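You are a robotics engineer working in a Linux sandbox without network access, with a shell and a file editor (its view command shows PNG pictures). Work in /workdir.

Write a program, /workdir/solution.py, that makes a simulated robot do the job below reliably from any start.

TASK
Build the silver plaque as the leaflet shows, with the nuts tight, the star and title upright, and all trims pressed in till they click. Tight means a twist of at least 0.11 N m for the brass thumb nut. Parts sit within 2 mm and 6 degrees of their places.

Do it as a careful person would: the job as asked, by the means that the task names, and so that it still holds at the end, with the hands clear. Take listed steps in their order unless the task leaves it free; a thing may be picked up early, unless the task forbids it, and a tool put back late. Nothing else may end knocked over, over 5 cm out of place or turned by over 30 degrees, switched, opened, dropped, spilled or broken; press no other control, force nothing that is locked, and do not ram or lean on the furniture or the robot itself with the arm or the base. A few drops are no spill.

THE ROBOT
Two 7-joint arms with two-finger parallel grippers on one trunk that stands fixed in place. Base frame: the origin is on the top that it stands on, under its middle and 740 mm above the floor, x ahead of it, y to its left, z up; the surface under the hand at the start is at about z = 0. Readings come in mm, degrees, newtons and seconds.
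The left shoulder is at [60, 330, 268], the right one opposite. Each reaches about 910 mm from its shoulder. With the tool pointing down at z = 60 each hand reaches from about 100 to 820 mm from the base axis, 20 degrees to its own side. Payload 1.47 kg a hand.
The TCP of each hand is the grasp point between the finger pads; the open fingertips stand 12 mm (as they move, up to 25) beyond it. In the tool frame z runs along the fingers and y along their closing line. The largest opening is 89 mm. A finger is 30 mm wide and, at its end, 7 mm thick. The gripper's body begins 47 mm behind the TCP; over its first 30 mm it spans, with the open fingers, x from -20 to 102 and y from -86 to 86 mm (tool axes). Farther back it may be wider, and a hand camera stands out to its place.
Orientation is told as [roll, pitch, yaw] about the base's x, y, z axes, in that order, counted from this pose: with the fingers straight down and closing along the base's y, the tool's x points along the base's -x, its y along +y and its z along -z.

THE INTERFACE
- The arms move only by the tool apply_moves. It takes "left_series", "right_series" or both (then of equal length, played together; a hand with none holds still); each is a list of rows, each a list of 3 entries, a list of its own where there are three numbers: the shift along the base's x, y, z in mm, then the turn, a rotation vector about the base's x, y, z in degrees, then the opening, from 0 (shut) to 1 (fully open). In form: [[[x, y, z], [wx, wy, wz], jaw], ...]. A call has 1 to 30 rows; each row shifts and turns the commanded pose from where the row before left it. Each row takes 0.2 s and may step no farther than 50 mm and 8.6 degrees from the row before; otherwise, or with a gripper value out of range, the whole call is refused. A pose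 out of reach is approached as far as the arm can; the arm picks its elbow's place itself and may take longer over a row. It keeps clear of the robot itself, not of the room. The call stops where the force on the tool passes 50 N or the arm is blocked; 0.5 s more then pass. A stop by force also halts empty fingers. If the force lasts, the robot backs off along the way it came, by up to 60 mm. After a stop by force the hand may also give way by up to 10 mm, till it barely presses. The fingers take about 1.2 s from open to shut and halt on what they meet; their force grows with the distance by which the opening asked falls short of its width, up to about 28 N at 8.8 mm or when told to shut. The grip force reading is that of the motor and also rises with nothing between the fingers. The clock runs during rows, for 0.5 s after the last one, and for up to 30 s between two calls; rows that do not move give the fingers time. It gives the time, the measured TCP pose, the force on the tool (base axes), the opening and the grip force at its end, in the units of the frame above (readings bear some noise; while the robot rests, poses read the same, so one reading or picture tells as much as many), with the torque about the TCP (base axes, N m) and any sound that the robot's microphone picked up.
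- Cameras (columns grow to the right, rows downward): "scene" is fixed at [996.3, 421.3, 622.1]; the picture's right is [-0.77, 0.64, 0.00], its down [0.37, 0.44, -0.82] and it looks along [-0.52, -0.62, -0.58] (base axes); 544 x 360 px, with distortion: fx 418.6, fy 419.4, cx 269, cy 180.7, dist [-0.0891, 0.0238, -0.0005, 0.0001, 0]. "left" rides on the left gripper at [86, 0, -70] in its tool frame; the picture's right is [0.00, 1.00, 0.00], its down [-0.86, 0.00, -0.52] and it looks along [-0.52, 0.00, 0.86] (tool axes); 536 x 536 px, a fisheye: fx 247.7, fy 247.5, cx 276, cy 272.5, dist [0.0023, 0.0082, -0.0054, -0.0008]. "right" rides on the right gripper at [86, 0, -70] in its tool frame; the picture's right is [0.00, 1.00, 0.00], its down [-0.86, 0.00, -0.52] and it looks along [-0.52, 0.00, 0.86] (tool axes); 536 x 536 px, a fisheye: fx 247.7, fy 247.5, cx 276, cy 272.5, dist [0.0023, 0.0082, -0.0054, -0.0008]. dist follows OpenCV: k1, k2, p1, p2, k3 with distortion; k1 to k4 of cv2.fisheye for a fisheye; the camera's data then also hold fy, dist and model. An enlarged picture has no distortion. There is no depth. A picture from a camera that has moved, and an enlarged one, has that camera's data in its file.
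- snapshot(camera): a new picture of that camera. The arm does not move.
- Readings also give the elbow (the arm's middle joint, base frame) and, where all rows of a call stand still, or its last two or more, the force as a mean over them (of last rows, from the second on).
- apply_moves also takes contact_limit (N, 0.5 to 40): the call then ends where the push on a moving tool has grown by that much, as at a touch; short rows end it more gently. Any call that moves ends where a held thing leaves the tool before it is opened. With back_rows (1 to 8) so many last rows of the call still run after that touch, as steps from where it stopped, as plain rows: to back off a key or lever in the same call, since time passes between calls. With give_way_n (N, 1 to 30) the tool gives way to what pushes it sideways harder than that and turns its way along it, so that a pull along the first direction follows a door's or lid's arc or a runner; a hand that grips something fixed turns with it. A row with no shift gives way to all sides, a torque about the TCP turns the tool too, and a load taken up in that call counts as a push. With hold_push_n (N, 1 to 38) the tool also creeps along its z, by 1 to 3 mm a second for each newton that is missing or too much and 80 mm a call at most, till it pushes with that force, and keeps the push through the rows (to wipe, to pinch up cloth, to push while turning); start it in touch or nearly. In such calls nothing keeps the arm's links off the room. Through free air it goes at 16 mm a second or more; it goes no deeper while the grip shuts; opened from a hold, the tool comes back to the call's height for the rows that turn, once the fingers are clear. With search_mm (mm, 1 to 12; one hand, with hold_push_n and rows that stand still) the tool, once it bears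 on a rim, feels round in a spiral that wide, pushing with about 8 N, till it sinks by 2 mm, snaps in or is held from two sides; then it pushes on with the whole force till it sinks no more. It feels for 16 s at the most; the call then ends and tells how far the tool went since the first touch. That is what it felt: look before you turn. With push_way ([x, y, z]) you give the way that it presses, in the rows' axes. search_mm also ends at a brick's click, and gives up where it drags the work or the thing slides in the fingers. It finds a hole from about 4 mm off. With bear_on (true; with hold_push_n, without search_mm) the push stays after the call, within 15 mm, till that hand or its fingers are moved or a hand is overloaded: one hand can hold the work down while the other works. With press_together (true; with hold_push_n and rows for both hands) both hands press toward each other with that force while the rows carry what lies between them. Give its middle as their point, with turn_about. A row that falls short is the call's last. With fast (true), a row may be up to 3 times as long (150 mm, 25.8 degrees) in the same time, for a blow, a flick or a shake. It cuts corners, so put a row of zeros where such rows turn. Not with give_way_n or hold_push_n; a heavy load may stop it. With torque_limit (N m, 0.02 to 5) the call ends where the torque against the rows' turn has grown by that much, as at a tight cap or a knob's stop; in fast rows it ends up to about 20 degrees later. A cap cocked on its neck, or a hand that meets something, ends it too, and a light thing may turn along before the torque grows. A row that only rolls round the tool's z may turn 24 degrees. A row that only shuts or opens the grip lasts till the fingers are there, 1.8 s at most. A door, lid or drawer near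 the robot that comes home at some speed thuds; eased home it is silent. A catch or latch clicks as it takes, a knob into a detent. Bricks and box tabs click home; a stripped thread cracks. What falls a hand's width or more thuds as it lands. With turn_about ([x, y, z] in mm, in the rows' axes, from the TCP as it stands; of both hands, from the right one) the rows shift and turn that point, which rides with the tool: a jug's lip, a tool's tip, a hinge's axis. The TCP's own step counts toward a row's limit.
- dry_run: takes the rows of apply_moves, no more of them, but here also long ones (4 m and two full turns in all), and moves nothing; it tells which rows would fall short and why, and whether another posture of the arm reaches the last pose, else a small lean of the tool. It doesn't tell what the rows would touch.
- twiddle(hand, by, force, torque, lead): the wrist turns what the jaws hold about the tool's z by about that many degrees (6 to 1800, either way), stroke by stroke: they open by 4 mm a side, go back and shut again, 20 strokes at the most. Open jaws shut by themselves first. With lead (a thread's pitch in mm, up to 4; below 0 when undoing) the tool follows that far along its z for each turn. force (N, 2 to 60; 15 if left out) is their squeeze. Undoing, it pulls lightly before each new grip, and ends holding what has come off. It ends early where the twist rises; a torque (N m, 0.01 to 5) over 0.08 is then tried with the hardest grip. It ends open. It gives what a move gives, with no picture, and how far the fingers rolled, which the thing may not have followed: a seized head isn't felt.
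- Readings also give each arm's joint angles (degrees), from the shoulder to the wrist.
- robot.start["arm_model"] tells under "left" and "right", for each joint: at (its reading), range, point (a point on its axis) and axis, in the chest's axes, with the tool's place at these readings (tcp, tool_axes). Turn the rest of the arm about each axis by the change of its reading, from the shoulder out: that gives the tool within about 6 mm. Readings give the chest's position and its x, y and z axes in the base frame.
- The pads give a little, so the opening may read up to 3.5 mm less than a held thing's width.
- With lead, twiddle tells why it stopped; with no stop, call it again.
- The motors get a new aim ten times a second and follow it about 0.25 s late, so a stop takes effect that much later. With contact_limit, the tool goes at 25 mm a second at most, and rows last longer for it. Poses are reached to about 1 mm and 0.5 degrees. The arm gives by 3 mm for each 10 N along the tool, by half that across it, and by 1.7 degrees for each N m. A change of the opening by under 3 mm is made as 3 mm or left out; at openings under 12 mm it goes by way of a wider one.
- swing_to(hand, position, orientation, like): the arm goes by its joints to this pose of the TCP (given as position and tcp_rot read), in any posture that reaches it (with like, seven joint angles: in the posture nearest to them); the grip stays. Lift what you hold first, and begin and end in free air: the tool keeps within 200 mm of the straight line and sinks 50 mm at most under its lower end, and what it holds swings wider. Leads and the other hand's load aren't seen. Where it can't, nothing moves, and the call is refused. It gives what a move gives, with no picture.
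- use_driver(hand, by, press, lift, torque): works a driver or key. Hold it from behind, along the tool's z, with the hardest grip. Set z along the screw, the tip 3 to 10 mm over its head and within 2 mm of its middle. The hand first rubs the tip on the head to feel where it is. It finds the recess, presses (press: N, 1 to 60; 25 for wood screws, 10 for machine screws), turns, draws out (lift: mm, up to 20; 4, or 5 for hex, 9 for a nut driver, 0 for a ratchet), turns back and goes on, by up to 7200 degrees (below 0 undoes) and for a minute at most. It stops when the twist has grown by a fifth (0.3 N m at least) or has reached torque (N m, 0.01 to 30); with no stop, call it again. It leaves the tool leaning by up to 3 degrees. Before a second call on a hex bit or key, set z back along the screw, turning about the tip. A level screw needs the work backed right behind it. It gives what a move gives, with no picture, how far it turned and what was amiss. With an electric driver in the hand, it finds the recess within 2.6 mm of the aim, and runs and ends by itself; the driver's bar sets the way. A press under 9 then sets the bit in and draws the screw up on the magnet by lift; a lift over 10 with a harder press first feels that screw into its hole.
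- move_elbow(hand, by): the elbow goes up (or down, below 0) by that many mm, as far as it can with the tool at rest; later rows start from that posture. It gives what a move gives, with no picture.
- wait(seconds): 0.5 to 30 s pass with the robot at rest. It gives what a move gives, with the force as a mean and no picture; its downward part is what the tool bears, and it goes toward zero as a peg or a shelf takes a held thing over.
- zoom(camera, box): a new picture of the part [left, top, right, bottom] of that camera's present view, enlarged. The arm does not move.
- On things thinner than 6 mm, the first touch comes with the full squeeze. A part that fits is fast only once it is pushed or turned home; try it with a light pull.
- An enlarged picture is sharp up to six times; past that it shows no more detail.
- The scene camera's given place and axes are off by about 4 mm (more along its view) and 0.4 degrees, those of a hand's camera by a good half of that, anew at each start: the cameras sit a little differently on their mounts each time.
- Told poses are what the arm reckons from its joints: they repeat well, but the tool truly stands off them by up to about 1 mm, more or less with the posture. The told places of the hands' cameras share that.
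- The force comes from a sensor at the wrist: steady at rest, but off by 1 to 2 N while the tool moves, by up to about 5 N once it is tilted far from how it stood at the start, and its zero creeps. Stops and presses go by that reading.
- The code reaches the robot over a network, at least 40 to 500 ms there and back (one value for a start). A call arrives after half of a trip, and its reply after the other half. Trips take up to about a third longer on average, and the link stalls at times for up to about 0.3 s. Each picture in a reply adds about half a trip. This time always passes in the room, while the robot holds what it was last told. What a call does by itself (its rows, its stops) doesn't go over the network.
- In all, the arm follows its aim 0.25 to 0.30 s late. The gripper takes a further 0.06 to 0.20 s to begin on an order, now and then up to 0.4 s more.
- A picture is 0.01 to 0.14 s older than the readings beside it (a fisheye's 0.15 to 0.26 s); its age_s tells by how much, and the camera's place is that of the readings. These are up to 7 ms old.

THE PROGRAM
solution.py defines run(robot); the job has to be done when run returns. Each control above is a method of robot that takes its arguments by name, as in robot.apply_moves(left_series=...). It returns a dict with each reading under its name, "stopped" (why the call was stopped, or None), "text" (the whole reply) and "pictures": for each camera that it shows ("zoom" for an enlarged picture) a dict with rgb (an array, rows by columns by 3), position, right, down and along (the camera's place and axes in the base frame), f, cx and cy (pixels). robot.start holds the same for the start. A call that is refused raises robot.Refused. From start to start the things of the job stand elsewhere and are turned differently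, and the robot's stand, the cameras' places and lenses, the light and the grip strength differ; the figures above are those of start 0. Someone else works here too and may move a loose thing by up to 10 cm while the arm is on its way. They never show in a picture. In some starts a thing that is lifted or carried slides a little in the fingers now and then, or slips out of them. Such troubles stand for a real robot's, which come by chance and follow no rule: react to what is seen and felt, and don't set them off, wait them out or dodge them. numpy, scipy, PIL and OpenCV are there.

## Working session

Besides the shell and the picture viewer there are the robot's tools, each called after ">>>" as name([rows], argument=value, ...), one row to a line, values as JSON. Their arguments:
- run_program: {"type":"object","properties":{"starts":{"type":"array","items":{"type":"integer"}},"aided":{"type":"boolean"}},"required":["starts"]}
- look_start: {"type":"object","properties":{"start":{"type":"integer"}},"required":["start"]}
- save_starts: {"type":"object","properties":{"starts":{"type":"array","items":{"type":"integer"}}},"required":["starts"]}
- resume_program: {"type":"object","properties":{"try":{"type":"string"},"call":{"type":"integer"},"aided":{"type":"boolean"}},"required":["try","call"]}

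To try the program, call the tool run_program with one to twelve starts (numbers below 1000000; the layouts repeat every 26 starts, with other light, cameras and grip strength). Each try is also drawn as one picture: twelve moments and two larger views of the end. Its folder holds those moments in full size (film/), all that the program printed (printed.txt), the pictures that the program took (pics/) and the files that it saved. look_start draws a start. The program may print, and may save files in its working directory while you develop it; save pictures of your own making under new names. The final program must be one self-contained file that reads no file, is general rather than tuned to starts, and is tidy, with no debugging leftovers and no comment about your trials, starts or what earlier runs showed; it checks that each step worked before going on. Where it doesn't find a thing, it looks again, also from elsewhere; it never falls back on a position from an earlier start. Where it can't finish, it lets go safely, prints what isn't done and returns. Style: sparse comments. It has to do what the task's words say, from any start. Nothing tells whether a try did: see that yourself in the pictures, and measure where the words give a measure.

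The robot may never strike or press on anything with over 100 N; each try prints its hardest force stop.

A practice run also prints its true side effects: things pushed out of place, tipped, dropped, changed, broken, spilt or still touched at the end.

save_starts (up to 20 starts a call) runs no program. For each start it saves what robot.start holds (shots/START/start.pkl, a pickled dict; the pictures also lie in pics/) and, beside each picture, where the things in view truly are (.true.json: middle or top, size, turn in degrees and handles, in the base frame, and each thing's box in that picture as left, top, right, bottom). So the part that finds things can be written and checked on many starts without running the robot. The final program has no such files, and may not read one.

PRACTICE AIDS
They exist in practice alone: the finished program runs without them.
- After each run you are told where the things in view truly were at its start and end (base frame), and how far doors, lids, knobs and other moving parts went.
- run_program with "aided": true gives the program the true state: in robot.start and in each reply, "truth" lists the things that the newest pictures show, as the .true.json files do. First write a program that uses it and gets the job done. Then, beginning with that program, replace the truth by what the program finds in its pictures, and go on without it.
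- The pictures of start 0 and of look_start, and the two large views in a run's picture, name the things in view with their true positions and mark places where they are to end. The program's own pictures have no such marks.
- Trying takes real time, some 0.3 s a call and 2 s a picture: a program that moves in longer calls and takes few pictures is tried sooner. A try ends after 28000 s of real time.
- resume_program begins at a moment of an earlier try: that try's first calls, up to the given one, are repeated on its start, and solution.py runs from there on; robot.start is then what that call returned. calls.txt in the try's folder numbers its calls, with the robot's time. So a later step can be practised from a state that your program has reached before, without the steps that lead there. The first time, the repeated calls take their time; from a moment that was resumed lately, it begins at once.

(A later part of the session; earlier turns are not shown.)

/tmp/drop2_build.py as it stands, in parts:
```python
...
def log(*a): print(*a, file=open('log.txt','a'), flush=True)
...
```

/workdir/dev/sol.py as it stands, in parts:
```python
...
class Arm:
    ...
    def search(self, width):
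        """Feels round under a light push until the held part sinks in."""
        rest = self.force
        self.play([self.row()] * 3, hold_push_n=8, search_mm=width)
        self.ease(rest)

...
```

```bash
cd /workdir && cat src/c_parts.py src/f_planning.py
```

```text
# Each part has its origin in the middle of the face that it sits on, and x toward the plaque's top end.
BOARD, SHEET, LAYER, LEDGE, POST_TOP, PIN_TOP, SHOULDER = 20.0, 5.0, 5.2, 50.5, 62.5, 51.0, 45.0
TRAY, STRIP, CARD_REST = 6.0, 12.0, 14.0
CORNERS = [(57, 35), (57, -35), (-57, -35), (-57, 35)]
WINDOW_X, GEM_X, TITLE_X = 19.0, -24.0, -45.0


def oblong(length, width, z, bevel=0.0, x=0.0):
    a, b = length / 2, width / 2
    corners = [(a, b - bevel), (a - bevel, b), (bevel - a, b), (-a, b - bevel)] if bevel else [(a, b), (-a, b)]
    corners += [(-p, -q) for p, q in corners]
    return np.array([(x + p, q, z) for p, q in corners], float)


def ring(radius, z, sides=24, x=0.0, y=0.0):
    return np.array([radius * heading((k + 0.5) * 360 / sides) + (x, y, z) for k in range(sides)])


def rings(*sizes):
    return [ring(radius, z) for radius, z in sizes]


def star_outline(z):
    return np.array([(21.8, 10.6)[k % 2] * heading(36 * k) + UP * z for k in range(10)])


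def star_solid(thickness):
    corners = star_outline(0)
    points = [np.vstack([corners[[k - 1, k, k + 1]], -0.3 * corners[k]]) for k in range(0, 10, 2)]
    return Solid([np.vstack([point, point + UP * thickness]) for point in points],
                 [corners + UP * thickness], [corners, ring(2.7, 0)[::-1]])


class Sheet:
    """A flat part; ways lists the bearing, width, middle and merit of each grip."""

    def __init__(self, name, colour, loops, period, ways, seat):
        self.name, self.colour, self.loops, self.period, self.ways, self.seat = name, colour, loops, period, ways, seat
        self.face = Face(loops, 2.0 if period == 360 else 1.0)
        self.height = loops[0][0, 2]
        self.points = np.vstack([loops[0], loops[0] * (1, 1, 0)])


def card(colour, window, level):
    hole, half = oblong(window, window, SHEET, 0.0 if colour == "brown" else window / 10, WINDOW_X), window / 2
    low, high = WINDOW_X - half, WINDOW_X + half
    ways = [(0, low + 67, ((low - 67) / 2, 0), 3.0), (0, 67 - high, ((67 + high) / 2, 0), 0.0)]
    ways += [(90, 45 - half, (WINDOW_X, side * (45 + half) / 2), 0.0) for side in (-1, 1)]
    return Sheet(f"{colour} card", colour, [oblong(134, 90, SHEET, 2.0), hole[::-1]], 360, ways,
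                 flat(0, 0, BOARD + LAYER * level))


def post(x, y, radius, low, top, rim):
    bevel = radius - rim
    return np.vstack([ring(r, z, 24, x, y) for r, z in ((radius, low), (radius, top - 1.3 * bevel),
                                                        (rim + 0.65 * bevel, top - 0.5 * bevel), (rim, top))])


def posts(*sizes):
    return Solid([post(*size) for size in sizes], [post(*size)[-24:] for size in sizes], spacing=0.5)


def corner_posts(corners, low):
    return posts(*[(x, y, 3.0, low, POST_TOP, 1.95) for x, y in corners])


MIRROR = Sheet("mirror tile", "grey", [oblong(51.7, 51.7, 4.0, 1.5), ring(6.8, 4.0, 8)[::-1]], 90,
               [(angle, 51.7, offset * heading(angle + 90)[:2], 3 - abs(offset) / 6)
                for angle in (0, 90) for offset in (0, -10, 10, -20, 20)], flat(WINDOW_X, 0, BOARD))
BROWN, BLACK, BLUE, RED, SILVER = (card(*sizes, level) for level, sizes in enumerate(
    (("brown", 54.5), ("black", 43.3), ("blue", 50.0), ("red", 56.0), ("silver", 63.0))))
SHEETS = [BROWN, MIRROR, BLACK, BLUE, RED, SILVER]
FRONT = SILVER.seat[2, 3] + SHEET

BOARD_SOLID = Solid([np.concatenate([oblong(170 - inset, 126 - inset, z, 1.0) for inset, z in
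                                     ((4, 0), (0, 2), (0, 17), (1.6, 19), (6, 20))])], spacing=2.5)
TRAY_LOOPS = [oblong(250, 220, TRAY, x=30), oblong(26, 210, STRIP)]
TRAY_FACE = Face(TRAY_LOOPS, 3.0)
POST_HEAD = np.vstack([ring(radius, SHOULDER, x=WINDOW_X) for radius in range(2, 7)])
MIDDLE_POST = posts((WINDOW_X, 0, 2.4, SHOULDER, PIN_TOP, 1.6), (WINDOW_X, 0, 4.9, 30.0, SHOULDER, 4.3))
FRONT_FACE = Face([carry(SILVER.seat, loop) for loop in SILVER.loops] + [oblong(8, 32, FRONT, x=TITLE_X)[::-1]]
                  + [ring(3.6, FRONT, 8, GEM_X, y)[::-1] for y in (-22, 0, 22)], 0.8)
BOARD_LOOPS = [oblong(170, 126, BOARD - 4)]
TITLE_BORDER = Face([oblong(14.5, 45.6, 8)], 1.0)


class Kind:
    """A kind of small part.

    period is the turn after which it looks the same, 0 if it is round; hold is the height at which it is gripped;
    ways lists the bearing, width and middle of each grip; foot is the pin or tab under it.
    """

    def __init__(self, name, colour, count, solid, outline, period, hold, ways, foot=None):
        self.name, self.colour, self.count, self.solid, self.outline = name, colour, count, solid, outline
        self.period, self.hold, self.ways, self.foot = period, hold, ways, foot
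        self.points = solid.points if foot is None else np.vstack([solid.points, foot])
        self.height, self.depth = self.points[:, 2].max(), -self.points[:, 2].min()
        self.middle = UP * self.height / 2

    def covers(self, at, point):
        outline = carry(at, self.outline)[:, :2].astype(np.float32)
        return cv2.pointPolygonTest(outline, (float(point[0]), float(point[1])), True) > -3.5


def round_ways(width):
    return [(angle, width, 0.0) for angle in range(0, 360, 15)]


COLLAR_SOLID = Solid([np.vstack(rings((7.9, 0), (7.9, 8)))], [ring(7.9, 8), ring(3.4, 8)[::-1]],
                     [ring(7.9, 0), ring(3.4, 0)[::-1]])
NUT_SOLID = Solid([np.vstack(rings((8.9, 0), (8.9, 11.8), (7, 14.1), (3.5, 15.6), (0.5, 16)))], [ring(8.8, 11.9)],
                  [ring(8.9, 0), ring(3.1, 0)[::-1]])
GEM_SOLID = Solid([np.vstack(rings((6.9, 0), (6.9, 8.2), (4.1, 11)))], rings((6.9, 8.2), (4.1, 11)), [ring(6.9, 0)])
TITLE_SOLID = Solid([np.vstack([oblong(17 - inset, 47.6 - inset, z, 0.5) for inset, z in
                                ((1, 0), (0, 0.5), (0, 7.5), (1, 8))])])
COLLAR = Kind("collar", "black", 4, COLLAR_SOLID, ring(7.5, 0), 0, 5.8, round_ways(15.6))
NUT = Kind("nut", "gold", 4, NUT_SOLID, ring(9, 0), 0, 7.0, round_ways(17.8))
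RED_GEM, BLUE_GEM = (Kind(f"{colour} gem", colour, count, GEM_SOLID, ring(7, 0), 0, 5.6, round_ways(13.6),
                          np.vstack(rings((2.6, 0), (2.6, -4.5)))) for colour, count in (("red", 1), ("blue", 2)))
TITLE = Kind("title", "gold", 1, TITLE_SOLID, oblong(18, 47, 0), 180, 5.6,
             [(angle, 47.6 if angle % 180 else 17.0, 0.0) for angle in range(0, 360, 90)],
             np.vstack([oblong(6.5, 30, z) for z in (0, -4.8)]))
STAR = Kind("star", "gold", 1, star_solid(10.7), star_outline(0), 72, 7.0,
            [(angle, 39.4, -2.1 if angle % 72 else 2.1) for angle in range(0, 360, 36)])
KINDS = [TITLE, STAR, NUT, RED_GEM, BLUE_GEM, COLLAR]
GEMS = (RED_GEM, BLUE_GEM)

NUT_LEAD, NUT_BASE = POST_TOP - 2.3, FRONT + COLLAR.height
TRIMS = [(TITLE, flat(TITLE_X, 0, FRONT)), (RED_GEM, flat(GEM_X, 0, FRONT)), (BLUE_GEM, flat(GEM_X, 22, FRONT)),
         (BLUE_GEM, flat(GEM_X, -22, FRONT)), (STAR, flat(WINDOW_X, 0, SHOULDER))]


STEEP = 5.0  # a gap above a thing counts this many times a gap beside it
CORNER = 11.0  # from the middle of a pad to its rounded corner
WRIST_RANGE = 150.0
PROPPED = 46.0  # the tilt at which a gem rests on its pin and its rim
OFFSETS = {COLLAR: (0, -7, 7), NUT: (0, -5, 5), STAR: (0, -4, 4), TITLE: (0, -6, 6), RED_GEM: (-7, 7), BLUE_GEM: (-10, 10)}


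@functools.lru_cache(maxsize=None)
def hand_points(gap):
    """Points spread over the hand, in the tool's frame."""
    wide = [BODY, ((28, 108), (-28, 28), (-100, -49)), ((-56, -25), (-30, 30), (-120, -69)),
            ((-48, 48), (-48, 48), (-230, -130))]
    points = np.concatenate([box(*(np.linspace(a, b, int(abs(b - a) / spacing) + 2) for a, b in spans))
                             for k, spans in enumerate(finger_boxes(gap) + wide)
                             for spacing in [4.5 if k in (0, 1, 3, 4) else 14]])
    corner = np.maximum(np.c_[abs(points[:, 0]) - CORNER, points[:, 2] - tip_reach(gap) + 4], 0)
    shrink = corner * (1 - 4 / np.maximum(norm(corner), 4))[:, None]
    return points - np.c_[np.sign(points[:, 0]) * shrink[:, 0], 0 * shrink[:, 0], shrink[:, 1]]


class Obstacles:
    """The table, the leaflet's side of it, and upright prisms round the given (pose, points)."""

    def __init__(self, things):
        ways = np.array([heading(angle) for angle in range(0, 360, 30)])
        self.sides = np.array([ways @ turn(UP * bearing(at[:3, 1])).T for at, _ in things])
        points = [carry(*thing) for thing in things]
        self.limits = np.array([(p @ sides.T).max(0) for p, sides in zip(points, self.sides)])
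        self.tops = np.array([p[:, 2].max() for p in points])

    def outside(self, points):
        return ((points @ self.sides.reshape(-1, 3).T).reshape(-1, *self.limits.shape) - self.limits).max(-1)

    def room(self, points):
        free = min((points[:, 0] + 0.27 * points[:, 2] - 295).min(), STEEP * points[:, 2].min())
        low = points[points[:, 2] < self.tops.max() + 5]
        return np.maximum(self.outside(low), STEEP * (low[:, 2:] - self.tops)).min(initial=free)

    def level_under(self, point):
        return self.tops[(self.outside(point[None])[0] < 0) & (self.tops < point[2] + 2)].max(initial=0.0)

    def hand_room(self, goal, *gaps):
        return min(self.room(carry(goal, hand_points(round(gap)))) for gap in gaps)


class Grip:
    """A way to hold a part: the tool's pose at the pick, and the part's pose in the tool's frame."""

    def __init__(self, kind, goal, held, width, opening, score=0.0):
        self.kind, self.goal, self.held = kind, goal, held
        self.width, self.opening, self.score = width, opening, score


def grips(arm, kind, at, obstacles, offsets, depths):
    """The grips from straight above that leave room, with the part so far along and so far up the pads."""
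    for angle, width, middle in kind.ways:
        closing = at[:3, :3] @ heading(angle)
        axes, point = tool_axes(bearing(closing) - 90), middle * heading(angle) + UP * kind.hold
        if abs(closing[2]) > (0.36 if kind.period else 0.2) or arm.strain(pose(at[:3, 3], axes)) > WRIST_RANGE:
            continue
        squared = axes.T @ turn(np.degrees(np.cross(closing, axes[:, 1]))) @ at[:3, :3]
        for offset in offsets:
            options = []
            for depth, spare in itertools.product(depths, (9.0, 5.0)):
                within = np.array([offset, 0, tip_reach(width) - depth])
                goal = pose(carry(at, point) - axes @ within, axes)
                room = obstacles.hand_room(goal, width + spare, width)
                score = min(room, spare / 2 - 0.5) + 0.8 * depth - 0.08 * abs(offset) - (arm.strain(goal) / 130) ** 4
                if room > 0.7:
                    options.append(Grip(kind, goal, pose(within - squared @ point, squared), width, width + spare, score))
                if room > 4:
                    break
            if options:
                yield max(options, key=lambda grip: grip.score)


def sheet_grips(arm, sheet, at, obstacles):
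    """The grips on the sheet's edges, square to its face, that leave room."""
    floor = carry(at, sheet.points)[:, 2].min()
    for (angle, width, middle, merit), side, (clear, spare) in itertools.product(
            sheet.ways, (-90, 90), ((0.9, 8.0), (0.9, 5.0), (sheet.height / 2, 5.0))):
        held = inverse(pose((*middle, clear + tip_reach(width)), tool_axes(angle + side)))
        goal = at @ inverse(held)
        lowest = carry(goal, hand_points(round(width + spare)))[:, 2].min()
        room = min(obstacles.hand_room(goal, width + spare), STEEP * (lowest - floor))
        if room > 0.7 and arm.strain(goal) < WRIST_RANGE:
            score = merit + min(room, 2.5) + spare / 4 - clear - (arm.strain(goal) / 130) ** 4
            yield Grip(sheet, goal, held, width, width + spare, score)


def righting(grip):
    """The lean that brings the held part nearest to upright with the hand off the floor, and the tilt then left."""
    tilt = wrap(np.degrees(np.arctan2(grip.held[0, 2], -grip.held[2, 2])) - 30) + 30
    wanted = PROPPED if grip.kind in GEMS and tilt > 62 else 0.0
    part, hand = carry(grip.held, grip.kind.points), hand_points(round(grip.width))
    for lean in np.linspace(np.clip(tilt - wanted, -32, 65), 0, 9):
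        up = tool_axes(0, lean)[2]
        if (hand @ up).min() > (part @ up).min() + 1:
            break
    return lean, abs(tilt - lean)


def placings(arm, grip, seat, obstacles):
    """(ease, pose of the tool) for the turns at which the held part can be set on its seat."""
    step = 360 if grip.kind is TITLE else grip.kind.period or 6
    goals = [seat @ flat(0, 0, 0, angle) @ inverse(grip.held) for angle in range(0, 360, step)]
    drop = UP * 7 * (grip.kind in SHEETS)
    options = [(obstacles.hand_room(shifted(goal, drop), grip.width + 4.5, grip.width), goal)
               for goal in goals if arm.strain(goal) < WRIST_RANGE]
    return [(min(room, 3.5) - (arm.strain(goal) / 130) ** 4, goal) for room, goal in options if room > 0.7]


def placeable(arm, options, seat, obstacles):
    """The grips from which the part can be set on its seat, with the ease of that in their score."""
    eases = {}
    for grip in options:
        key = (grip.width, *grip.held[:3, 3].round(), *grip.held[:2, 0].round() * bool(grip.kind.period))
        if key not in eases:
            eases[key] = max((ease for ease, _ in placings(arm, grip, seat, obstacles)), default=None)
        if eases[key] is not None:
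            grip.score += 1.5 * eases[key] - 0.3 * abs(grip.held[0, 3]) * (grip.kind is NUT)
            yield grip


def overhead(arm, place, height=135.0):
    """The pose at which the camera is straight over that place."""
    axes = tool_axes(90 * arm.sign)
    return pose((*place[:2], height) - axes @ (CAMERA[0, 3], 0, 0), axes)


def around(points, margin=8.0):
    low, high = points.min(0) - (margin, margin, 0), points.max(0) + (margin, margin, 0)
    return box(*np.linspace(low, high, 3).T)
```

```bash
cd /workdir && cat src/d_finding.py
```

```text
def ramp(value, low, high):
    return np.clip((value - low) / (high - low), 0, 1)


def disc(radius):
    return cv2.getStructuringElement(cv2.MORPH_ELLIPSE, (2 * int(radius) + 1,) * 2)


def correlate(image, kernel):
    return cv2.filter2D(image.astype(np.float32), -1, kernel.astype(np.float32))


def white_of(rgb):
    """The camera's colour cast, from the brightest of the nearly grey pixels."""
    pixels = cv2.blur(rgb, (5, 5)).reshape(-1, 3)
    top = pixels.max(1)
    pixels = pixels[(top - pixels.min(1) < 0.22 * top) & (top < 245) & (top > 90)]
    if len(pixels) < 500:
        return np.ones(3, np.float32)
    white = np.median(pixels[pixels[:, 1] >= np.median(pixels[:, 1])], 0)
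    return white / white.mean()


def evidence(rgb, colour, scale, gleam=0.0):
    """How much each pixel, at scale pixels per mm, looks like a part of that colour; black gleams from above."""
    r, g, b = cv2.split(cv2.GaussianBlur(rgb, (0, 0), 0.8))
    top = np.maximum(np.maximum(r, g), b) + 15
    if colour == "gold":
        return ramp((np.minimum(1.15 * r, g) - b) / top, 0.17, 0.29)
    if colour == "red":
        return ramp((r - 1.3 * g + 0.3 * np.minimum(b, g + 20)) / top, 0.18, 0.32)
    if colour == "blue":
        return ramp((b - np.maximum(r, g)) / top, 0.10, 0.22)
    not_mat = ramp((g - r) / top, 0.17, 0.09)
    grey = not_mat * ramp((r - b) / top, 0.14, 0.07) * ramp((b - g) / top, 0.22, 0.14)
    around = spread(g, cv2.MORPH_CLOSE, 13 * scale)
    darker = ramp(1 - g / (around + 1), 0.12, 0.28)
    alone = 1 - spread(not_mat * ramp(g / (around + 1), 0.7, 0.85), cv2.MORPH_OPEN, 11 * scale)
    bright = max(np.percentile(g, 98), 2 * np.average(g, weights=1.001 - not_mat) * (not_mat.mean() < 0.9))
    return grey * np.maximum(darker, alone * ramp(g / bright - gleam, 0.66, 0.5))


def shade(rgb, colour):
    """How much each pixel looks like a wide face of that colour."""
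    if colour in ("red", "blue"):
        return evidence(rgb, colour, 1.0)
    r, g, b = cv2.split(rgb)
    top = rgb.max(-1) + 15
    light = top / np.percentile(top, 97)
    if colour == "brown":
        return ramp((g - b) / top, 0.08, 0.16) * ramp((r - g) / top, 0.04, 0.1)
    if colour == "board":
        return ramp((r - g) / top, -0.06, 0.03) * ramp(light, 0.85, 0.6) * ramp((r - b) / top, 0.55, 0.4)
    grey = ramp(np.ptp(rgb, axis=-1) / top, 0.26, 0.16)
    return grey * {"black": ramp(light, 0.62, 0.42), "silver": ramp(light, 0.42, 0.62), "grey": 1.0}[colour]


def spread(image, operation, radius):
    """A morphological operation with a wide disc, worked out on a smaller picture."""
    shrink = max(1.0, radius / 16)
    small = cv2.resize(image, None, fx=1 / shrink, fy=1 / shrink, interpolation=cv2.INTER_AREA)
    return cv2.resize(cv2.morphologyEx(small, operation, disc(radius / shrink)), image.shape[::-1])


class TopView:
    """A view laid out on the level z, with rows along x and columns along y."""

    def __init__(self, view, low, high, z, cell=0.6):
        self.low, self.z, self.cell = np.array(low[:2], float), z, cell
        x, y = np.meshgrid(*(np.arange(a, b, cell) for a, b in zip(low[:2], high[:2])), indexing="ij")
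        self.points = np.dstack([x, y, np.full_like(x, z)])
        pixels = view.project(self.points)
        self.rgb = view.sample(pixels, view.blurred(0.4 * cell * view.scale(self.points.mean((0, 1)))) if cell > 1 else None)
        self.rgb[..., :3] /= view.mount.white
        self.shown = view.shows(pixels, 0)

    def stamp(self, outline, size):
        mask = np.zeros((2 * size + 1,) * 2, np.uint8)
        corners = ((outline[:, 1::-1] / self.cell + size) * 16).round().astype(np.int32)
        return cv2.fillPoly(mask, [corners], 1, shift=4).astype(np.float32)

    def matches(self, seen, outline, yaws, least):
        """Poses at which the outline is filled, and its surroundings are not, best first."""
        size, scores = int((norm(outline[:, :2]).max() + 7) / self.cell), []
        for yaw in yaws:
            inside = self.stamp(carry(flat(0, 0, 0, yaw), outline), size)
            around = cv2.dilate(inside, disc(6 / self.cell)) - cv2.dilate(inside, disc(2.5 / self.cell))
            scores.append(correlate(seen * self.shown, inside / inside.sum() - 1.2 * around / around.sum()))
        return self.peaks(np.array(scores), yaws, least, 10)

    def outlines(self, loops, colours, period=360):
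        """Poses at which edges run along the loops and the face between them has one of the colours, best first."""
        light = cv2.GaussianBlur(np.log(self.rgb + 20), (0, 0), 0.8)
        down, right = np.gradient(light, axis=(0, 1))
        slant = ((down + 1j * right) ** 2).sum(-1)
        slant = slant / (abs(slant) + 0.03 ** 2) * cv2.erode(self.shown.astype(np.uint8), disc(2))
        tint = np.max([shade(self.rgb, colour) for colour in colours], 0) * self.shown
        edge, size = Face(loops, self.cell), int(norm(loops[0][:, :2]).max() / self.cell) + 4
        yaws, scores = np.arange(0, period, 3 if size * self.cell > 100 else 5), []
        for yaw in yaws:
            at = flat(0, 0, 0, yaw)
            along = carry(at, edge.tangents)
            lines = np.zeros((2 * size + 1,) * 2, complex)
            cells = (carry(at, edge.points)[:, :2] / self.cell + size).round().astype(int)
            np.add.at(lines, tuple(cells.T), -(along[:, 0] + 1j * along[:, 1]) ** 2 / len(cells))
            sharp = sum(correlate(part(slant), part(lines)) for part in (np.real, np.imag))
            face = abs(sum(self.stamp(carry(at, loop), size) * (-1) ** k for k, loop in enumerate(loops)))
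            scores.append(sharp * (0.25 + correlate(tint, face / face.sum())))
        return self.peaks(np.array(scores), yaws, 0.3, 25)

    def peaks(self, scores, yaws, least, spacing):
        best, found = scores.max(0) * self.shown, []
        while len(found) < 12:
            at = np.unravel_index(best.argmax(), best.shape)
            if best[at] < least:
                break
            found.append((float(best[at]), flat(*self.points[at], yaws[scores[:, at[0], at[1]].argmax()])))
            best[norm(self.points - self.points[at]) < spacing] = 0
        return found

    def rim(self, at):
        """The share of the way round a small thing on which it has a sharp edge."""
        rays = np.array([heading(angle) for angle in range(0, 360, 15)])
        cells = ((at[:2, 3] + rays[:, None, :2] * np.arange(3.5, 12, self.cell)[:, None] - self.low) / self.cell)
        cells = cells.astype(np.float32)
        profile = cv2.remap(cv2.GaussianBlur(self.rgb, (0, 0), 0.8), cells[..., 1], cells[..., 0], cv2.INTER_LINEAR)
        change = norm(profile[:, 3:] - profile[:, :-3]) / ((profile[:, 3:] + profile[:, :-3]).mean(-1) + 40)
        return float(np.mean(ramp(change.max(1), 0.08, 0.2)))

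    def small_parts(self):
        """(kind, score, pose) of all that looks like a small part."""
        seen = {colour: evidence(self.rgb, colour, 1 / self.cell, 0.2) for colour in ("gold", "red", "blue", "black")}
        found = []
        for kind in KINDS:
            yaws = np.arange(0, kind.period or 1, 9)
            for score, at in self.matches(seen[kind.colour], kind.outline, yaws, 0.66 if kind.period else 0.45):
                score *= self.rim(at) if kind is COLLAR else 1
                if score > 0.42:
                    found.append((kind, score, at))
                    corners = (carry(at, kind.outline)[:, 1::-1] - self.low[::-1]) / self.cell
                    for image in seen.values():
                        cv2.fillPoly(image, [corners.round().astype(np.int32)], 0)
        return found


def beside(layer, steps, pixels):
    """The layer's values so many pixels inward and outward."""
    stride = max(1, int(round(pixels / (steps[1] - steps[0]))))
    padded = np.pad(layer, ((0, 0), (stride, stride)), "edge")
    return padded[:, :-2 * stride], padded[:, 2 * stride:]


def board_edge(profile, steps):
    """Favours the change from dark brown to green on the way out."""
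    light = profile.mean(-1) + 20
    greenness = 200 * (profile[..., 1] - profile[..., 0]) / light
    change = np.maximum(np.gradient(greenness, axis=1), 0)
    dark = ramp(np.divide(*beside(light, steps, 4)), 1.45, 1.2)
    return change, change * dark * ramp(beside(greenness, steps, 4)[1], 0, 25)


def crispness(view, points):
    """How much fine contrast the view has at these points."""
    return float(view.sample(view.project(points), abs(view.blurred(0.7) - view.blurred(2.0))).mean())


def dark_line(profile, steps):
    """Favours a thin line that is darker than both its sides."""
    light = np.log(profile[..., :2].mean(-1) + 20)
    return -light, 40 * np.maximum(np.minimum(*beside(light, steps, 5)) - light, 0)


def tinted(view, colour, place):
    """The view with a fourth layer that tells where the colour is."""
    out = copy.copy(view)
    out.rgb = np.dstack([view.rgb, evidence(view.rgb / view.mount.white, colour, float(view.scale(place)))])
    out.blurs = {}
    return out


def tinted_edge(profile, steps):
    """Favours edges with the part's colour inside and without it outside."""
    change = norm(np.gradient(profile[..., :3], axis=1)) * 150 / (profile[..., :3].mean(-1) + 40)
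    inside, outside = beside(profile[..., 3], steps, 3)
    return change, np.minimum(change, 8 + change / 4) * (0.1 + inside * (1.25 - outside))


def crossing(eyes, points):
    """The point nearest to the lines of sight."""
    rays = (points - eyes) / norm(points - eyes)[:, None]
    across = np.eye(3) - rays[:, :, None] * rays[:, None]
    return np.linalg.solve(across.sum(0) + 1e-4 * np.eye(3), np.einsum("nij,nj->i", across, eyes) + 1e-4 * points[0])


def coverage(views, kind, at):
    """How well the part's colour fills its figure in the tinted views, and ends there; a gem's pin is white."""
    scores = []
    for view in views:
        def figure(pieces):
            mask = np.zeros(view.rgb.shape[:2], np.uint8)
            for piece in pieces:
                cv2.fillConvexPoly(mask, cv2.convexHull(view.project(carry(at, piece)).round().astype(np.int32)), 1)
            return mask

        body, tint = figure(kind.solid.pieces), view.rgb[..., 3]
        near = cv2.distanceTransform(1 - body, cv2.DIST_L2, 3) < 2 * view.scale(at[:3, 3])
        if kind in GEMS and carry(inverse(at), view.place)[2] < 0:
            body[figure([kind.foot]) > 0] = 0
        near &= view.hidden == 0
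        scores.append((tint * body)[near].sum() / (np.maximum(tint, body)[near].sum() + 1))
    return float(np.mean(scores))


def read_title(views, at):
    """The title's pose by its border line, turned so that its x is the lettering's up, and how clearly it reads."""
    at, quality = fit(views, TITLE_BORDER, at, (2, 2, 2, 8, 5, 4), (2, 1.3, 0.8, 0.8), dark_line)
    up, along = np.meshgrid(np.arange(-0.7, 2.2, 0.15), np.arange(0.0, 8.0, 0.15))
    bare = np.dstack([up, along, np.full_like(up, 8)])
    # The upper half of the two Ls holds far less ink than the place opposite to it.
    ink = np.zeros(2)
    for view in views:
        for k, side in enumerate((1, -1)):
            light = view.sample(view.project(carry(at, bare * (side, side, 1))))[..., :2].mean(-1)
            ink[k] += np.mean(1 - light / cv2.dilate(light, disc(9)).clip(1))
    sureness = (ink[1] - ink[0]) / (ink.sum() + 0.05 * len(views))
    return at @ flat(0, 0, 0, 180 * (sureness < 0)), quality * ramp(abs(sureness), 0.03, 0.12)


def locate(views, kind, rough):
    """The pose of the small part near rough, however it lies, and how well it fits."""
    views = [tinted(view, kind.colour, rough) for view in views]
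    sights = []
    for view in views:
        top = TopView(view, rough - 45, rough + 45, rough[2])
        found = top.matches(top.rgb[..., 3], kind.outline, np.arange(0, kind.period or 1, 6), 0.25)
        if found:
            sights.append((view.place, max(found, key=lambda f: f[0] - norm(f[1][:3, 3] - rough) / 50)[1]))
    if len(sights) < 2:
        return None, 0.0
    middle = crossing(np.array([eye for eye, _ in sights]), np.array([at[:3, 3] for _, at in sights]))
    level, loose = sights[1][1][:3, :3], (4, 4, 4, 15, 15, 8)

    def tried(place, axes, spreads, reaches):
        return fit(views, kind.solid, pose(place - axes @ kind.middle, axes), spreads, reaches, tinted_edge)

    def judged(at, quality):
        return at, (quality + coverage(views, kind, at)) / 2

    flips = [level, turn((180, 0, 0))] if kind in GEMS else [level]
    places = [middle] + [place + UP * rise for place in (middle, rough) for rise in (-5, 5)] + [rough]
    best = max((judged(*tried(place, axes, (4, 4, 4, 0, 0, 8 * bool(kind.period)), (4, 2, 1, 1)))
                for place in places for axes in flips), key=lambda t: t[1])
    tilts = {STAR: (15,), TITLE: (30,), COLLAR: (30, 60, 90)}.get(kind, (35, 90, 135))
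    better = carry(best[0], kind.middle)
    tries = [tried(place, turn(tilt * heading(way)) @ level, loose, (3, 2)) for tilt in tilts for way in range(0, 360, 45)
             for place in [middle] + [better] * int(norm(better - middle) > 2.5)]
    tries = [judged(*fit(views, kind.solid, at, loose, (2, 1, 1), tinted_edge))
             for at, _ in sorted(tries, key=lambda t: -t[1])[:5] + [best]]
    free = max(tries, key=lambda t: t[1])
    if free[1] > best[1] + 0.025 and 5 < tilt_of(free[0]) < 165:
        best = free
    if kind is TITLE:
        return read_title(views, best[0])
    at = best[0] @ pose(UP * 8, turn((180, 0, 0))) if kind is COLLAR and tilt_of(best[0]) > 90 else best[0]
    if not kind.period:
        at = pose(at[:3, 3], turn(UP * bearing(at[:3, 2])) @ turn((0, tilt_of(at), 0)))
    return at, best[1]


def locate_sheet(views, sheet, rough):
    """The pose of a sheet near rough that may lie at a slant, and how well it fits."""
    loose = (15, 15, 15, 15, 15, 8)
    slants = [np.zeros(3)] + [tilt * heading(way) for tilt in (15, 32) for way in range(0, 360, 45)]
    tries = [fit(views, sheet.face, nudged(rough, np.r_[0, 0, rise, slant]), loose, (12, 8, 5))
             for slant in slants for rise in (-8, 12)]
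    tries = [fit(views, sheet.face, at, loose, (5, 3, 2, 1, 1)) for at, _ in sorted(tries, key=lambda t: -t[1])[:6]]
    return max(tries, key=lambda t: t[1])


def side_shown(view, sheet, at):
    """Which side is up, if what lies there has this sheet's window and colour; a card's back is brown."""
    if fit([view], Face(sheet.loops[1:], 1.0), at, (0.2, 0.2, 0, 0, 0, 0), (1.5,))[1] < 0.4:
        return None
    inside = view.project(carry(at, sheet.face.points + 3 * np.cross(UP, sheet.face.tangents)))
    face, back = (view.sample(inside, shade(view.rgb / view.mount.white, colour)).mean()
                  for colour in (sheet.colour if sheet in (BROWN, BLUE, RED) else "grey", "brown"))
    return "face" if face > 0.4 or sheet is MIRROR else "back" if back > 0.6 else None
```

```bash
cd /workdir && grep -n "^#15[56][0-9] " runs/033_start14/log.txt | cut -c1-260 | head -24; cat dev/trace.py | head -80
```

```text
1944:#1550 2936s l play2<feel<rise 4 [525.2, 142.3, 51.7] [0.0, 0.0, 135.0] F [-0.5, -0.7, 0.7] Tz -0.01 gap 14.1 19.0 q [34, 22, -12, 121, 7, 38, -28] 
1945:#1551 2939s l play2<go<travel 10 [430.3, 98.8, 135.3] [0.1, -0.2, 89.9] F [-0.4, -0.8, 0.5] Tz -0.01 gap 14.1 19.1 q [37, 1, -5, 132, 0, 47, -58] 
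1949:#1553 2941s l play2<go<travel 6 [455.7, -17.0, 109.3] [0.1, 0.0, 85.3] F [-0.7, -0.6, 0.9] Tz -0.01 gap 14.1 19.3 q [41, 19, 0, 113, 0, 48, -54] 
1956:#1556 2944s l play2<go<insert 6 [454.3, -17.0, 79.9] [0.1, 0.0, 85.2] F [-0.5, -0.7, 1.0] Tz -0.01 gap 14.1 19.5 q [44, 22, -3, 115, 2, 44, -54] 
1957:#1557 2946s l play2<settle<insert 3 [455.6, -17.9, 80.4] [0.1, 0.0, 85.2] F [-0.5, -0.9, 0.8] Tz -0.01 gap 14.1 19.9 q [44, 22, -3, 114, 2, 44, -54] 
1958:#1558 2947s l play2<settle<insert 3 [454.9, -17.1, 79.5] [-0.1, 0.1, 85.0] F [-0.5, -0.7, 1.1] Tz -0.01 gap 14.1 18.7 q [44, 22, -3, 115, 1, 43, -55] 
1959:#1559 2948s l play2<settle<insert 3 [455.8, -17.5, 80.2] [-0.1, 0.1, 85.3] F [-0.5, -1.0, 1.3] Tz -0.02 gap 14.1 19.2 q [44, 22, -3, 114, 1, 44, -54] 
1960:#1560 2950s l play2<feel<insert 8 [455.6, -17.8, 79.9] [-0.1, 0.1, 85.3] F [-0.7, -0.9, 1.5] Tz -0.01 gap 14.1 19.3 q [44, 22, -2, 114, 1, 44, -54] ['stopped in row 2 (left hand): the force on the']
1961:#1561 2951s l play2<press<insert 3 [454.9, -17.9, 78.3] [0.1, -0.1, 85.2] F [-0.4, -0.7, 0.8] Tz -0.01 gap 14.1 18.6 q [44, 22, -2, 114, 1, 44, -54] ['stops so far: 1, the hardest at 86 N', 'stopped in row 3 (left hand): the force on the tool passed its l
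1962:#1562 2960s l play2<search<insert 3 [456.9, -15.1, 72.8] [0.5, 0.3, 85.9] F [-0.5, -1.6, 1.6] Tz 0.0 gap 14.1 19.6 q [43, 23, -2, 114, 2, 43, -54] ['the left tool went since the first touch: [-0.9, 3.5, -6.3]', 'heard: snap', 'stops so far: 1, the hardest
1963:#1563 2962s l play2<grip<release 1 [456.9, -15.0, 72.6] [0.5, 0.3, 85.9] F [-0.7, -0.9, 0.9] Tz -0.01 gap 18.9 0.0 q [43, 23, -2, 114, 2, 43, -54] ['stops so far: 1, the hardest at 86 N']
1964:#1564 2963s l play2<feel<rise 4 [456.9, -15.1, 86.7] [0.5, 0.3, 85.9] F [-0.5, -1.0, 0.7] Tz -0.01 gap 18.9 0.1 q [42, 21, -2, 114, 2, 45, -54] ['stops so far: 1, the hardest at 86 N']
1965:#1565 2965s l play2<go<travel 6 [431.9, 100.5, 135.0] [-0.1, 0.1, 89.8] F [-0.5, -1.1, 0.7] Tz -0.01 gap 18.9 0.0 q [37, 1, -5, 132, 0, 47, -59] ['stops so far: 1, the hardest at 86 N']
1971:#1568 2970s l play2<go<travel 15 [457.3, -6.6, 93.4] [0.1, 0.0, -174.9] F [-0.6, -1.0, 1.2] Tz -0.01 gap 0.0 22.8 q [49, 20, -10, 115, 5, 45, 42] ['stops so far: 1, the hardest at 86 N']
1972:#1569 2972s l play2<feel<touch 9 [457.0, -6.6, 81.3] [0.0, 0.0, -174.9] F [-0.9, -0.7, 2.0] Tz -0.01 gap 0.0 23.2 q [49, 21, -9, 116, 5, 44, 42] ['stops so far: 1, the hardest at 86 N', 'stopped in row 9 (left hand): the force on the']


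# ---- dev only ----
import pickle as _pickle, time as _time, sys as _sys, os as _os, traceback as _tb
np.set_printoptions(precision=2, suppress=True, linewidth=200)
_T0=_time.time(); _N=[0]; _C=[0]; _KEEP=True
def p6(a): return np.r_[a[:3,3], turn_of(a[:3,:3])] if a is not None else None
def pp(a): return None if a is None else f'{a[:3,3]} tilt {tilt_of(a):.0f} yaw {yaw_of(a):.1f}'
def log(*a): print(*a, file=open('log.txt','a'), flush=True)
def _who(skip=()):
    f=_sys._getframe(2); names=[]
    while f and len(names)<3:
        n=f.f_code.co_name
        if n in ('persist','run'): break
        if not n.startswith(('<','_')) and n not in ('call','ask','picture','play','look','wrapped'): names.append(n)
        f=f.f_back
    return '<'.join(names)
_ask=Rig.ask
def _ask2(self,name,**a):
    r=_ask(self,name,**a); _C[0]+=1
    if name not in ('zoom','snapshot'):
        h='left' if 'left_series' in a or a.get('hand')=='left' else 'right'
        extra=[t[:46] if 'as much as was asked' in t or 'torque grew' in t else t[:260] for t in r['text'].split('\n') if t and not t.startswith(('left_','right_','chest','time_s','left joints','right joints'))]
        log(f'#{_C[0]} {r["time_s"]:.0f}s',h[0],_who(),len(a.get(h+'_series',())),r[h+'_position'],r[h+'_tcp_rot'],'F',r[h+'_ft_force'],'Tz',r[h+'_ft_torque'][2],'gap',r[h+'_finger_gap'],r[h+'_finger_force'],'q',[round(v) for v in r[h+'_joint angles']],extra or '')
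    return r
Rig.ask=_ask2
_look=Arm.look
def _look2(self,points=None):
    view=_look(self,points); _N[0]+=1; n=f'{_N[0]:03d}_'+_who().split('<')[0]
    cv2.imwrite(n+'.png', view.rgb[..., 2::-1].astype(np.uint8))
    _pickle.dump(dict(lens=view.lens, told=view.told, fix=view.mount.fix, white=view.mount.white, hidden=cv2.imencode('.png',view.hidden)[1], tool=view.tool), open(n+'.view','wb'))
    log('   pic',n); return view
Arm.look=_look2
_fit=fit
def fit(views,shape,guess,loose,reaches,judge=first_edge):
    at,q=_fit(views,shape,guess,loose,reaches,judge); w=_who()
    if not any(x in w for x in ('locate','tried','read_title','locate_sheet')): log('   fit',w,pp(at),'d',np.r_[at[:3,3]-guess[:3,3],turn_of(at[:3,:3]@guess[:3,:3].T)],'q %.2f'%q); _pickle.dump((_N[0],w,guess,at,q),open('fits.pkl','ab'))
    return at,q
_cal=calibrate
def calibrate(views,*a):
    at,q=_cal(views,*a); log('   calibrate',pp(at),'q %.2f'%q,p6(views[0].mount.fix)); return at,q
_loc=locate
def locate(views,kind,rough):
    at,q=_loc(views,kind,rough); log('   LOCATE',kind.name,pp(at),'q %.2f'%q,'from',rough); _pickle.dump((_N[0],kind.name,rough,at,q),open('locs.pkl','ab')); return at,q
_ls=locate_sheet
def locate_sheet(views,sheet,rough):
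    at,q=_ls(views,sheet,rough); log('   LOCSHEET',sheet.name,pp(at),'q %.2f'%q,'from',pp(rough)); _pickle.dump((_N[0],sheet.name,rough,at,q),open('locs.pkl','ab')); return at,q
_take=Job.take
def _take2(self,arm,grip,above):
    log('   TAKE',grip.kind.name,grip.goal[:3,3],'yaw %.0f'%yaw_of_tool(grip.goal),'held',grip.held[:3,3],'open',grip.opening,'score %.1f'%grip.score); return _take(self,arm,grip,above)
Job.take=_take2
_NAMES={k.name:k for k in KINDS+SHEETS}
def dump(job):
    b=job.bench
    return dict(calls=_C[0],fix=[(a.mount.fix,a.mount.white) for a in (job.left,job.right)],plaque=b.plaque,tray=b.tray,sheets={s.name:a for s,a in b.sheets.items()},laid=[s.name for s in b.laid],loose=[(p.kind.name,p.at,p.quality,p.misses) for p in b.loose],fitted=[(k.name,s) for k,s in b.fitted],stale=job.stale)
def restore(job,d):
    b=job.bench
    for a,(f,w) in zip((job.left,job.right),d['fix']): a.mount.fix,a.mount.white=f,w
    b.plaque,b.tray=d['plaque'],d['tray']; job.left.mount.known=job.right.mount.known=True; job.stale=d['stale']; _C[0]=d['calls']
    b.sheets={_NAMES[n]:a for n,a in d['sheets'].items()}; b.laid=[_NAMES[n] for n in d['laid']]; b.fitted=[(_NAMES[n],s) for n,s in d['fitted']]
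    b.loose=[Part(_NAMES[n],a,q) for n,a,q,m in d['loose']]
_persist=Job.persist; _S=[0]
def _persist2(self,name,step,*a):
    log(f'==== step {_S[0]} {name} after call {_C[0]} real {_time.time()-_T0:.0f}'); _pickle.dump(dump(self),open(f'state{_S[0]:02d}.pkl','wb')); _S[0]+=1
    def wrapped(*a):
        try: return step(*a)
        except Trouble as t: log('!!!! TROUBLE',t,[f.name for f in _tb.extract_tb(t.__traceback__)][1:]); raise
    return _persist(self,name,wrapped,*a)
Job.persist=_persist2
class Resumed:
    def __init__(s,robot):
        s.r=robot; pics={c:robot.snapshot(camera=c)['pictures'][c] for c in ('left','right')}
        s.start=dict(robot.wait(seconds=0.5)); s.start['pictures']=pics; s.start['arm_model']=_pickle.load(open('/workdir/shots/0/start.pkl','rb'))['arm_model']
    def __getattr__(s,n): return getattr(s.r,n)
def run_steps(robot,first=0,last=99,state=None):
    job=Job(Resumed(robot) if state else robot)
    if state: restore(job,_pickle.load(open(state,'rb'))); _S[0]=first; _C[0]+=3
    steps=job.steps()[first:last]
    while steps and job.persist(*steps[0]): steps.pop(0)
    _pickle.dump(dump(job),open(f'state{_S[0]:02d}.pkl','wb')); log(f'==== end after call {_C[0]} real {_time.time()-_T0:.0f}')
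```

```bash
cd /workdir && cat dev/drop2.py; grep -n "def calibrate" -A32 src/b_vision.py; grep -v "^#" runs/033_start12/log.txt | cut -c1-200 | tail -30
```

```text
# ---- dev only: lets small parts go on the way ----
def run(robot):
    job=Job(robot); L=job.left
    rng=np.random.default_rng(int(abs(robot.start['pictures']['scene']['position'][0])*10)); left=[None]; done=set()
    play=L.play
    def play2(rows,aim=None,**o):
        if left[0] is not None and L.load:
            if len(rows)>left[0] and not o:
                k=left[0]; left[0]=None; g=L.load; L.load=None; L.opening=g.width+5
                play(rows[:k]+[[r[0],r[1],L.opening/89] for r in rows[k:k+2]]+[L.row()]*3)
                log('   DROP',g.kind.name,'at',L.at[:3,3],'in plaque',carry(inverse(job.bench.plaque),L.at[:3,3])); raise Trouble('dropped on purpose')
            left[0]=max(0,left[0]-len(rows))
        return play(rows,aim,**o)
    L.play=play2
    bring=job.bring
    def bring2(arm,grip,seat,*a):
        key=tuple(seat[:3,3].round())
        if arm is L and grip.kind in KINDS and key not in done:
            done.add(key); left[0]=int(rng.integers(2,20)) if rng.random()<0.75 else None
        try: return bring(arm,grip,seat,*a)
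        finally: left[0]=None
    job.bring=bring2
    failed=set()
    try:
        for s in job.steps():
            if s[0] in failed or (s[0]=='nut' and 'collar' in failed): _S[0]+=1; continue
            if not job.persist(*s):
                print('FAILED',s[0]); failed.add(s[0])
                if s[0] not in [k.name for k in KINDS]: break
        job.bench.see_plaque(L); L.look(carry(job.bench.plaque,around(oblong(134,90,46))))
    except Exception: log(_tb.format_exc()); raise
    finally: log(f'==== end after call {_C[0]} real {_time.time()-_T0:.0f}')
251:def calibrate(views, shape, guess, loose, reaches, judge=first_edge):
252-    """Fits the shape and the camera's mount together; the views must differ by rolls of the wrist."""
253-    mount = views[0].mount
254-    step, first = np.zeros(12), mount.fix
255-    for reach in reaches:
256-        edges = [Edges(view, shape, nudged(guess, step[:6]), reach, judge) for view in views]
257-        weight = np.concatenate([e.weight for e in edges])
258-
259-        def misses(trial):
260-            at, fix = nudged(guess, trial[:6]), nudged(first, trial[6:])
261-            return np.concatenate([e.miss(at, fix) for e in edges])
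262-
263-        step = descend(misses, weight, step, (*loose, 2, 2, 2, 0.3, 0.3, 0.3), 0.5 * reach)
264-        mount.fix = nudged(first, step[6:])
265-    return nudged(guess, step[:6]), float(np.mean(weight * np.exp(-(misses(step) / 0.5) ** 2)))
   fit resting<calibrate<change_hands [389.67 -92.71   6.24] tilt 0 yaw -179.8 d [-2.33  2.09 -7.76  0.    0.    0.2 ] q 0.94
   pic 090_look_from
!!!! TROUBLE no card shows well enough to check the camera by ['change_hands', 'calibrate']
   pic 091_look_from
   fit resting<calibrate<change_hands [ 390.15 -206.61    6.58] tilt 0 yaw -179.8 d [-1.85 -0.01 -7.42  0.    0.    0.21] q 0.98
   fit resting<calibrate<change_hands [ 390.15 -206.61    6.58] tilt 0 yaw -179.8 d [-1.85 -0.01 -7.42  0.    0.    0.21] q 0.98
   pic 092_look_from
   fit resting<calibrate<change_hands [ 548.05 -206.87    6.31] tilt 0 yaw -179.8 d [ 4.05 -2.27 -7.69  0.    0.    0.18] q 0.95
   fit resting<calibrate<change_hands [ 548.05 -206.87    6.31] tilt 0 yaw -179.8 d [ 4.05 -2.27 -7.69  0.    0.    0.18] q 0.95
   pic 093_look_from
   fit resting<calibrate<change_hands [390.1  -93.13   6.43] tilt 0 yaw -179.8 d [ 0.1   1.47 -7.57  0.    0.    0.19] q 0.95
   fit resting<calibrate<change_hands [390.1  -93.13   6.43] tilt 0 yaw -179.8 d [ 0.1   1.47 -7.57  0.    0.    0.19] q 0.94
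   pic 094_look_from
!!!! TROUBLE no card shows well enough to check the camera by ['change_hands', 'calibrate']
   pic 095_look_from
   fit resting<calibrate<change_hands [ 390.13 -206.87    6.74] tilt 0 yaw -179.8 d [-1.87 -1.07 -7.26  0.    0.    0.2 ] q 0.98
   fit resting<calibrate<change_hands [ 390.13 -206.87    6.74] tilt 0 yaw -179.8 d [-1.87 -1.07 -7.26  0.    0.    0.2 ] q 0.98
   pic 096_look_from
   fit resting<calibrate<change_hands [ 548.09 -206.85    6.59] tilt 0 yaw -179.8 d [ 4.09 -1.05 -7.41  0.    0.    0.17] q 0.94
   fit resting<calibrate<change_hands [ 548.09 -206.85    6.59] tilt 0 yaw -179.8 d [ 4.09 -1.05 -7.41  0.    0.    0.17] q 0.94
   pic 097_look_from
   fit resting<calibrate<change_hands [390.19 -92.99   6.42] tilt 0 yaw -179.8 d [ 0.19  2.81 -7.58  0.    0.    0.18] q 0.95
   fit resting<calibrate<change_hands [390.19 -92.99   6.42] tilt 0 yaw -179.8 d [ 0.19  2.81 -7.58  0.    0.    0.18] q 0.95
   pic 098_look_from
!!!! TROUBLE no card shows well enough to check the camera by ['change_hands', 'calibrate']
   pic 099_look_from
   fit fit_plaque<see_plaque [405.3   70.6   -0.83] tilt 0 yaw 177.9 d [ 0.16  0.29 -0.83  0.    0.    0.02] q 0.93
   fit fit_plaque<see_plaque [405.3   70.6   -0.83] tilt 0 yaw 177.9 d [ 0.15  0.29 -0.83  0.    0.    0.02] q 0.93
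   pic 100_
==== end after call 265 real 648
```

```bash
cd /workdir && cat src/a_geometry.py | sed -n 1,89p | grep -n "def \|^[A-Z_]* =" | head -40; python3 - <<'E'
import glob,re,numpy as np
np.set_printoptions(precision=2,suppress=True,linewidth=200)
rows={}
for f in sorted(glob.glob('runs/0[12]*/log.txt')+glob.glob('runs/03*/log.txt')):
    st=f.split('start')[1].split('/')[0]
    k=0
    for l in open(f):
        if l.startswith('   calibrate'):
            v=[float(x) for x in re.findall(r'-?\d+\.\d*',l.rsplit('[',1)[1])]
            q=float(re.search(r'q (\S+)',l).group(1))
            rows[(st,k)]=v+[q]; k+=1
a=np.array([v for v in rows.values() if len(v)==7])
print(len(a),a.std(0),abs(a).max(0),a[:,6].min())
print([ (k,np.round(v,1).tolist()) for k,v in rows.items() if k[0]=='12'])
E
sed -n 150,250p src/b_vision.py
```

```text
11:UP = np.array([0.0, 0.0, 1.0])
12:FINGERS_DOWN = np.diag([-1.0, 1.0, -1.0])
15:def turn(vector):
19:def turn_of(axes):
23:def pose(place=(0, 0, 0), axes=None):
31:def flat(x, y, z, yaw=0.0):
35:def inverse(a):
39:def carry(a, points):
43:def shifted(a, by):
47:def wrap(angle, period=360.0):
51:def yaw_of(axes):
56:def tilt_of(a):
60:def bearing(vector):
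64:def heading(angle):
68:def norm(vector):
72:def apart(a, b):
76:def box(x, y, z):
80:def tool_axes(yaw, lean=0.0):
85:def tip_reach(gap):
89:CAMERA = pose((86, 0, -70), turn((0, -31.25, 0)) @ turn((0, 0, 90)))
67 [1.27 1.55 2.53 0.19 0.17 0.2  0.05] [3.57 4.24 7.85 0.46 0.45 0.95 0.95] 0.72
[(('12', 0), [1.2, 1.6, -2.5, 0.2, 0.3, -0.0, 0.8])]
        hulls = [plane(loop) for loop in loops]
        found = [rim for side, rim in self.rims if side * (eye[2] - rim[0][0, 2]) > 0.25 * norm(eye)]
        for loop in loops:
            points, tangents = along_loop(loop, self.spacing)
            keep, seen = np.ones(len(points), bool), plane(points)
            for other, hull in zip(loops, hulls):
                if other is not loop:
                    side, to = np.roll(hull, -1, 0) - hull, seen[:, None] - hull
                    keep &= (side[:, 0] * to[..., 1] - side[:, 1] * to[..., 0] < -0.05 * norm(side)).any(1)
            found.append((points[keep], tangents[keep]))
        return tuple(np.concatenate(part) for part in zip(*found))


def first_edge(profile, steps):
    """Favours the first change of colour on the way out of a matt face."""
    change = norm(np.gradient(profile, axis=1))
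    strayed = np.maximum.accumulate(norm(profile - profile[:, :2].mean(1, keepdims=True)), 1)
    before = np.pad(strayed, ((0, 0), (5, 0)))[:, :-5]
    return change, change * np.exp(-(before / 45) ** 2)


def any_edge(profile, steps):
    """Favours the nearest clear edge, however strong the others are."""
    change = norm(np.gradient(profile, axis=1)) * 150 / (profile.mean(-1) + 40)
    return change, np.minimum(change, 6 + change / 8)


class Edges:
    """The edges that one view shows near a shape's contour."""

    def __init__(self, view, shape, at, reach, judge):
        self.view = view
        points, tangents = shape.contour(carry(inverse(at), view.place))
        pixels = view.project(carry(at, points))
        along = view.project(carry(at, points + 0.1 * tangents)) - pixels
        along /= np.maximum(norm(along), 1e-9)[:, None]
        outward = along[:, ::-1] * (-1, 1)
        scale = view.scale(carry(at, points))
        span = max(reach * np.median(scale), 4.0)
        steps = np.linspace(-span, span, 2 * min(int(span / 0.7), 20) + 1)
        lines = pixels[:, None] + steps[:, None] * outward[:, None]
        width = min(0.25 * shape_spacing(points) * np.median(scale), 3.0)
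        blurred = view.blurred(0.6 * (steps[1] - steps[0]))
        profile = sum(view.sample(lines + k * width * along[:, None], blurred) for k in (-1, 0, 1)) / 3
        change, liking = judge(profile, steps)
        peak = (change[:, 1:-1] >= change[:, :-2]) & (change[:, 1:-1] >= change[:, 2:])
        liking = liking[:, 1:-1] * peak * np.exp(-0.7 * (steps[1:-1] / span) ** 2)
        best, rows = liking.argmax(1) + 1, np.arange(len(points))
        low, top, high = (change[rows, best + k] for k in (-1, 0, 1))
        offset = steps[best] + (steps[1] - steps[0]) * 0.5 * (high - low) / np.maximum(2 * top - low - high, 1e-6)
        offset = np.clip(offset, -span, span)
        keep = view.shows(lines[:, [0, -1]]).all(1)
        self.share_shown = keep.mean()
        self.points, self.outward, self.scale = points[keep], outward[keep], scale[keep]
        self.found = (pixels + offset[:, None] * outward)[keep]
        self.weight = np.clip(liking.max(1) / 6, 0, 1)[keep]

    def miss(self, at, fix=None):
        camera = None if fix is None else self.view.told @ fix
        return ((self.view.project(carry(at, self.points), camera) - self.found) * self.outward).sum(1) / self.scale


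def shape_spacing(points):
    return np.median(norm(np.diff(points, axis=0)))


def nudged(a, step, middle=np.zeros(3)):
    axes = turn(step[3:]) @ a[:3, :3]
    return pose(carry(a, middle) + step[:3] - axes @ middle, axes)


def descend(misses, weight, step, loose, width):
    """Robust least squares on a step that is held near zero by the spreads in loose."""
    loose, step = np.asarray(loose, float), step.copy()
    free = np.flatnonzero(loose)
    for _ in range(4):
        miss = misses(step)
        slope = np.column_stack([(misses(step + 0.01 * np.eye(len(step))[k]) - miss) / 0.01 for k in free])
        trust = weight / (1 + (miss / width) ** 2) ** 2 / 0.5 ** 2
        system = slope.T @ (slope * trust[:, None]) + np.diag(loose[free] ** -2)
        step[free] -= np.linalg.solve(system, slope.T @ (trust * miss) + step[free] / loose[free] ** 2)
    return step


def fit(views, shape, guess, loose, reaches, judge=first_edge):
    """The pose near guess that lays the shape on the views' edges, and the share of it that agrees."""
    step, middle = np.zeros(6), UP * shape.points[:, 2].mean()
    for reach in reaches:
        edges = [Edges(view, shape, nudged(guess, step, middle), reach, judge) for view in views]
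        weight = np.concatenate([e.weight for e in edges])

        def misses(trial):
            at = nudged(guess, trial, middle)
            return np.concatenate([e.miss(at) for e in edges])

        if len(weight) < 12:
            return guess, 0.0
        step = descend(misses, weight, step, loose, 0.5 * reach)
    return nudged(guess, step, middle), float(np.mean(weight * np.exp(-(misses(step) / 0.5) ** 2)))
```

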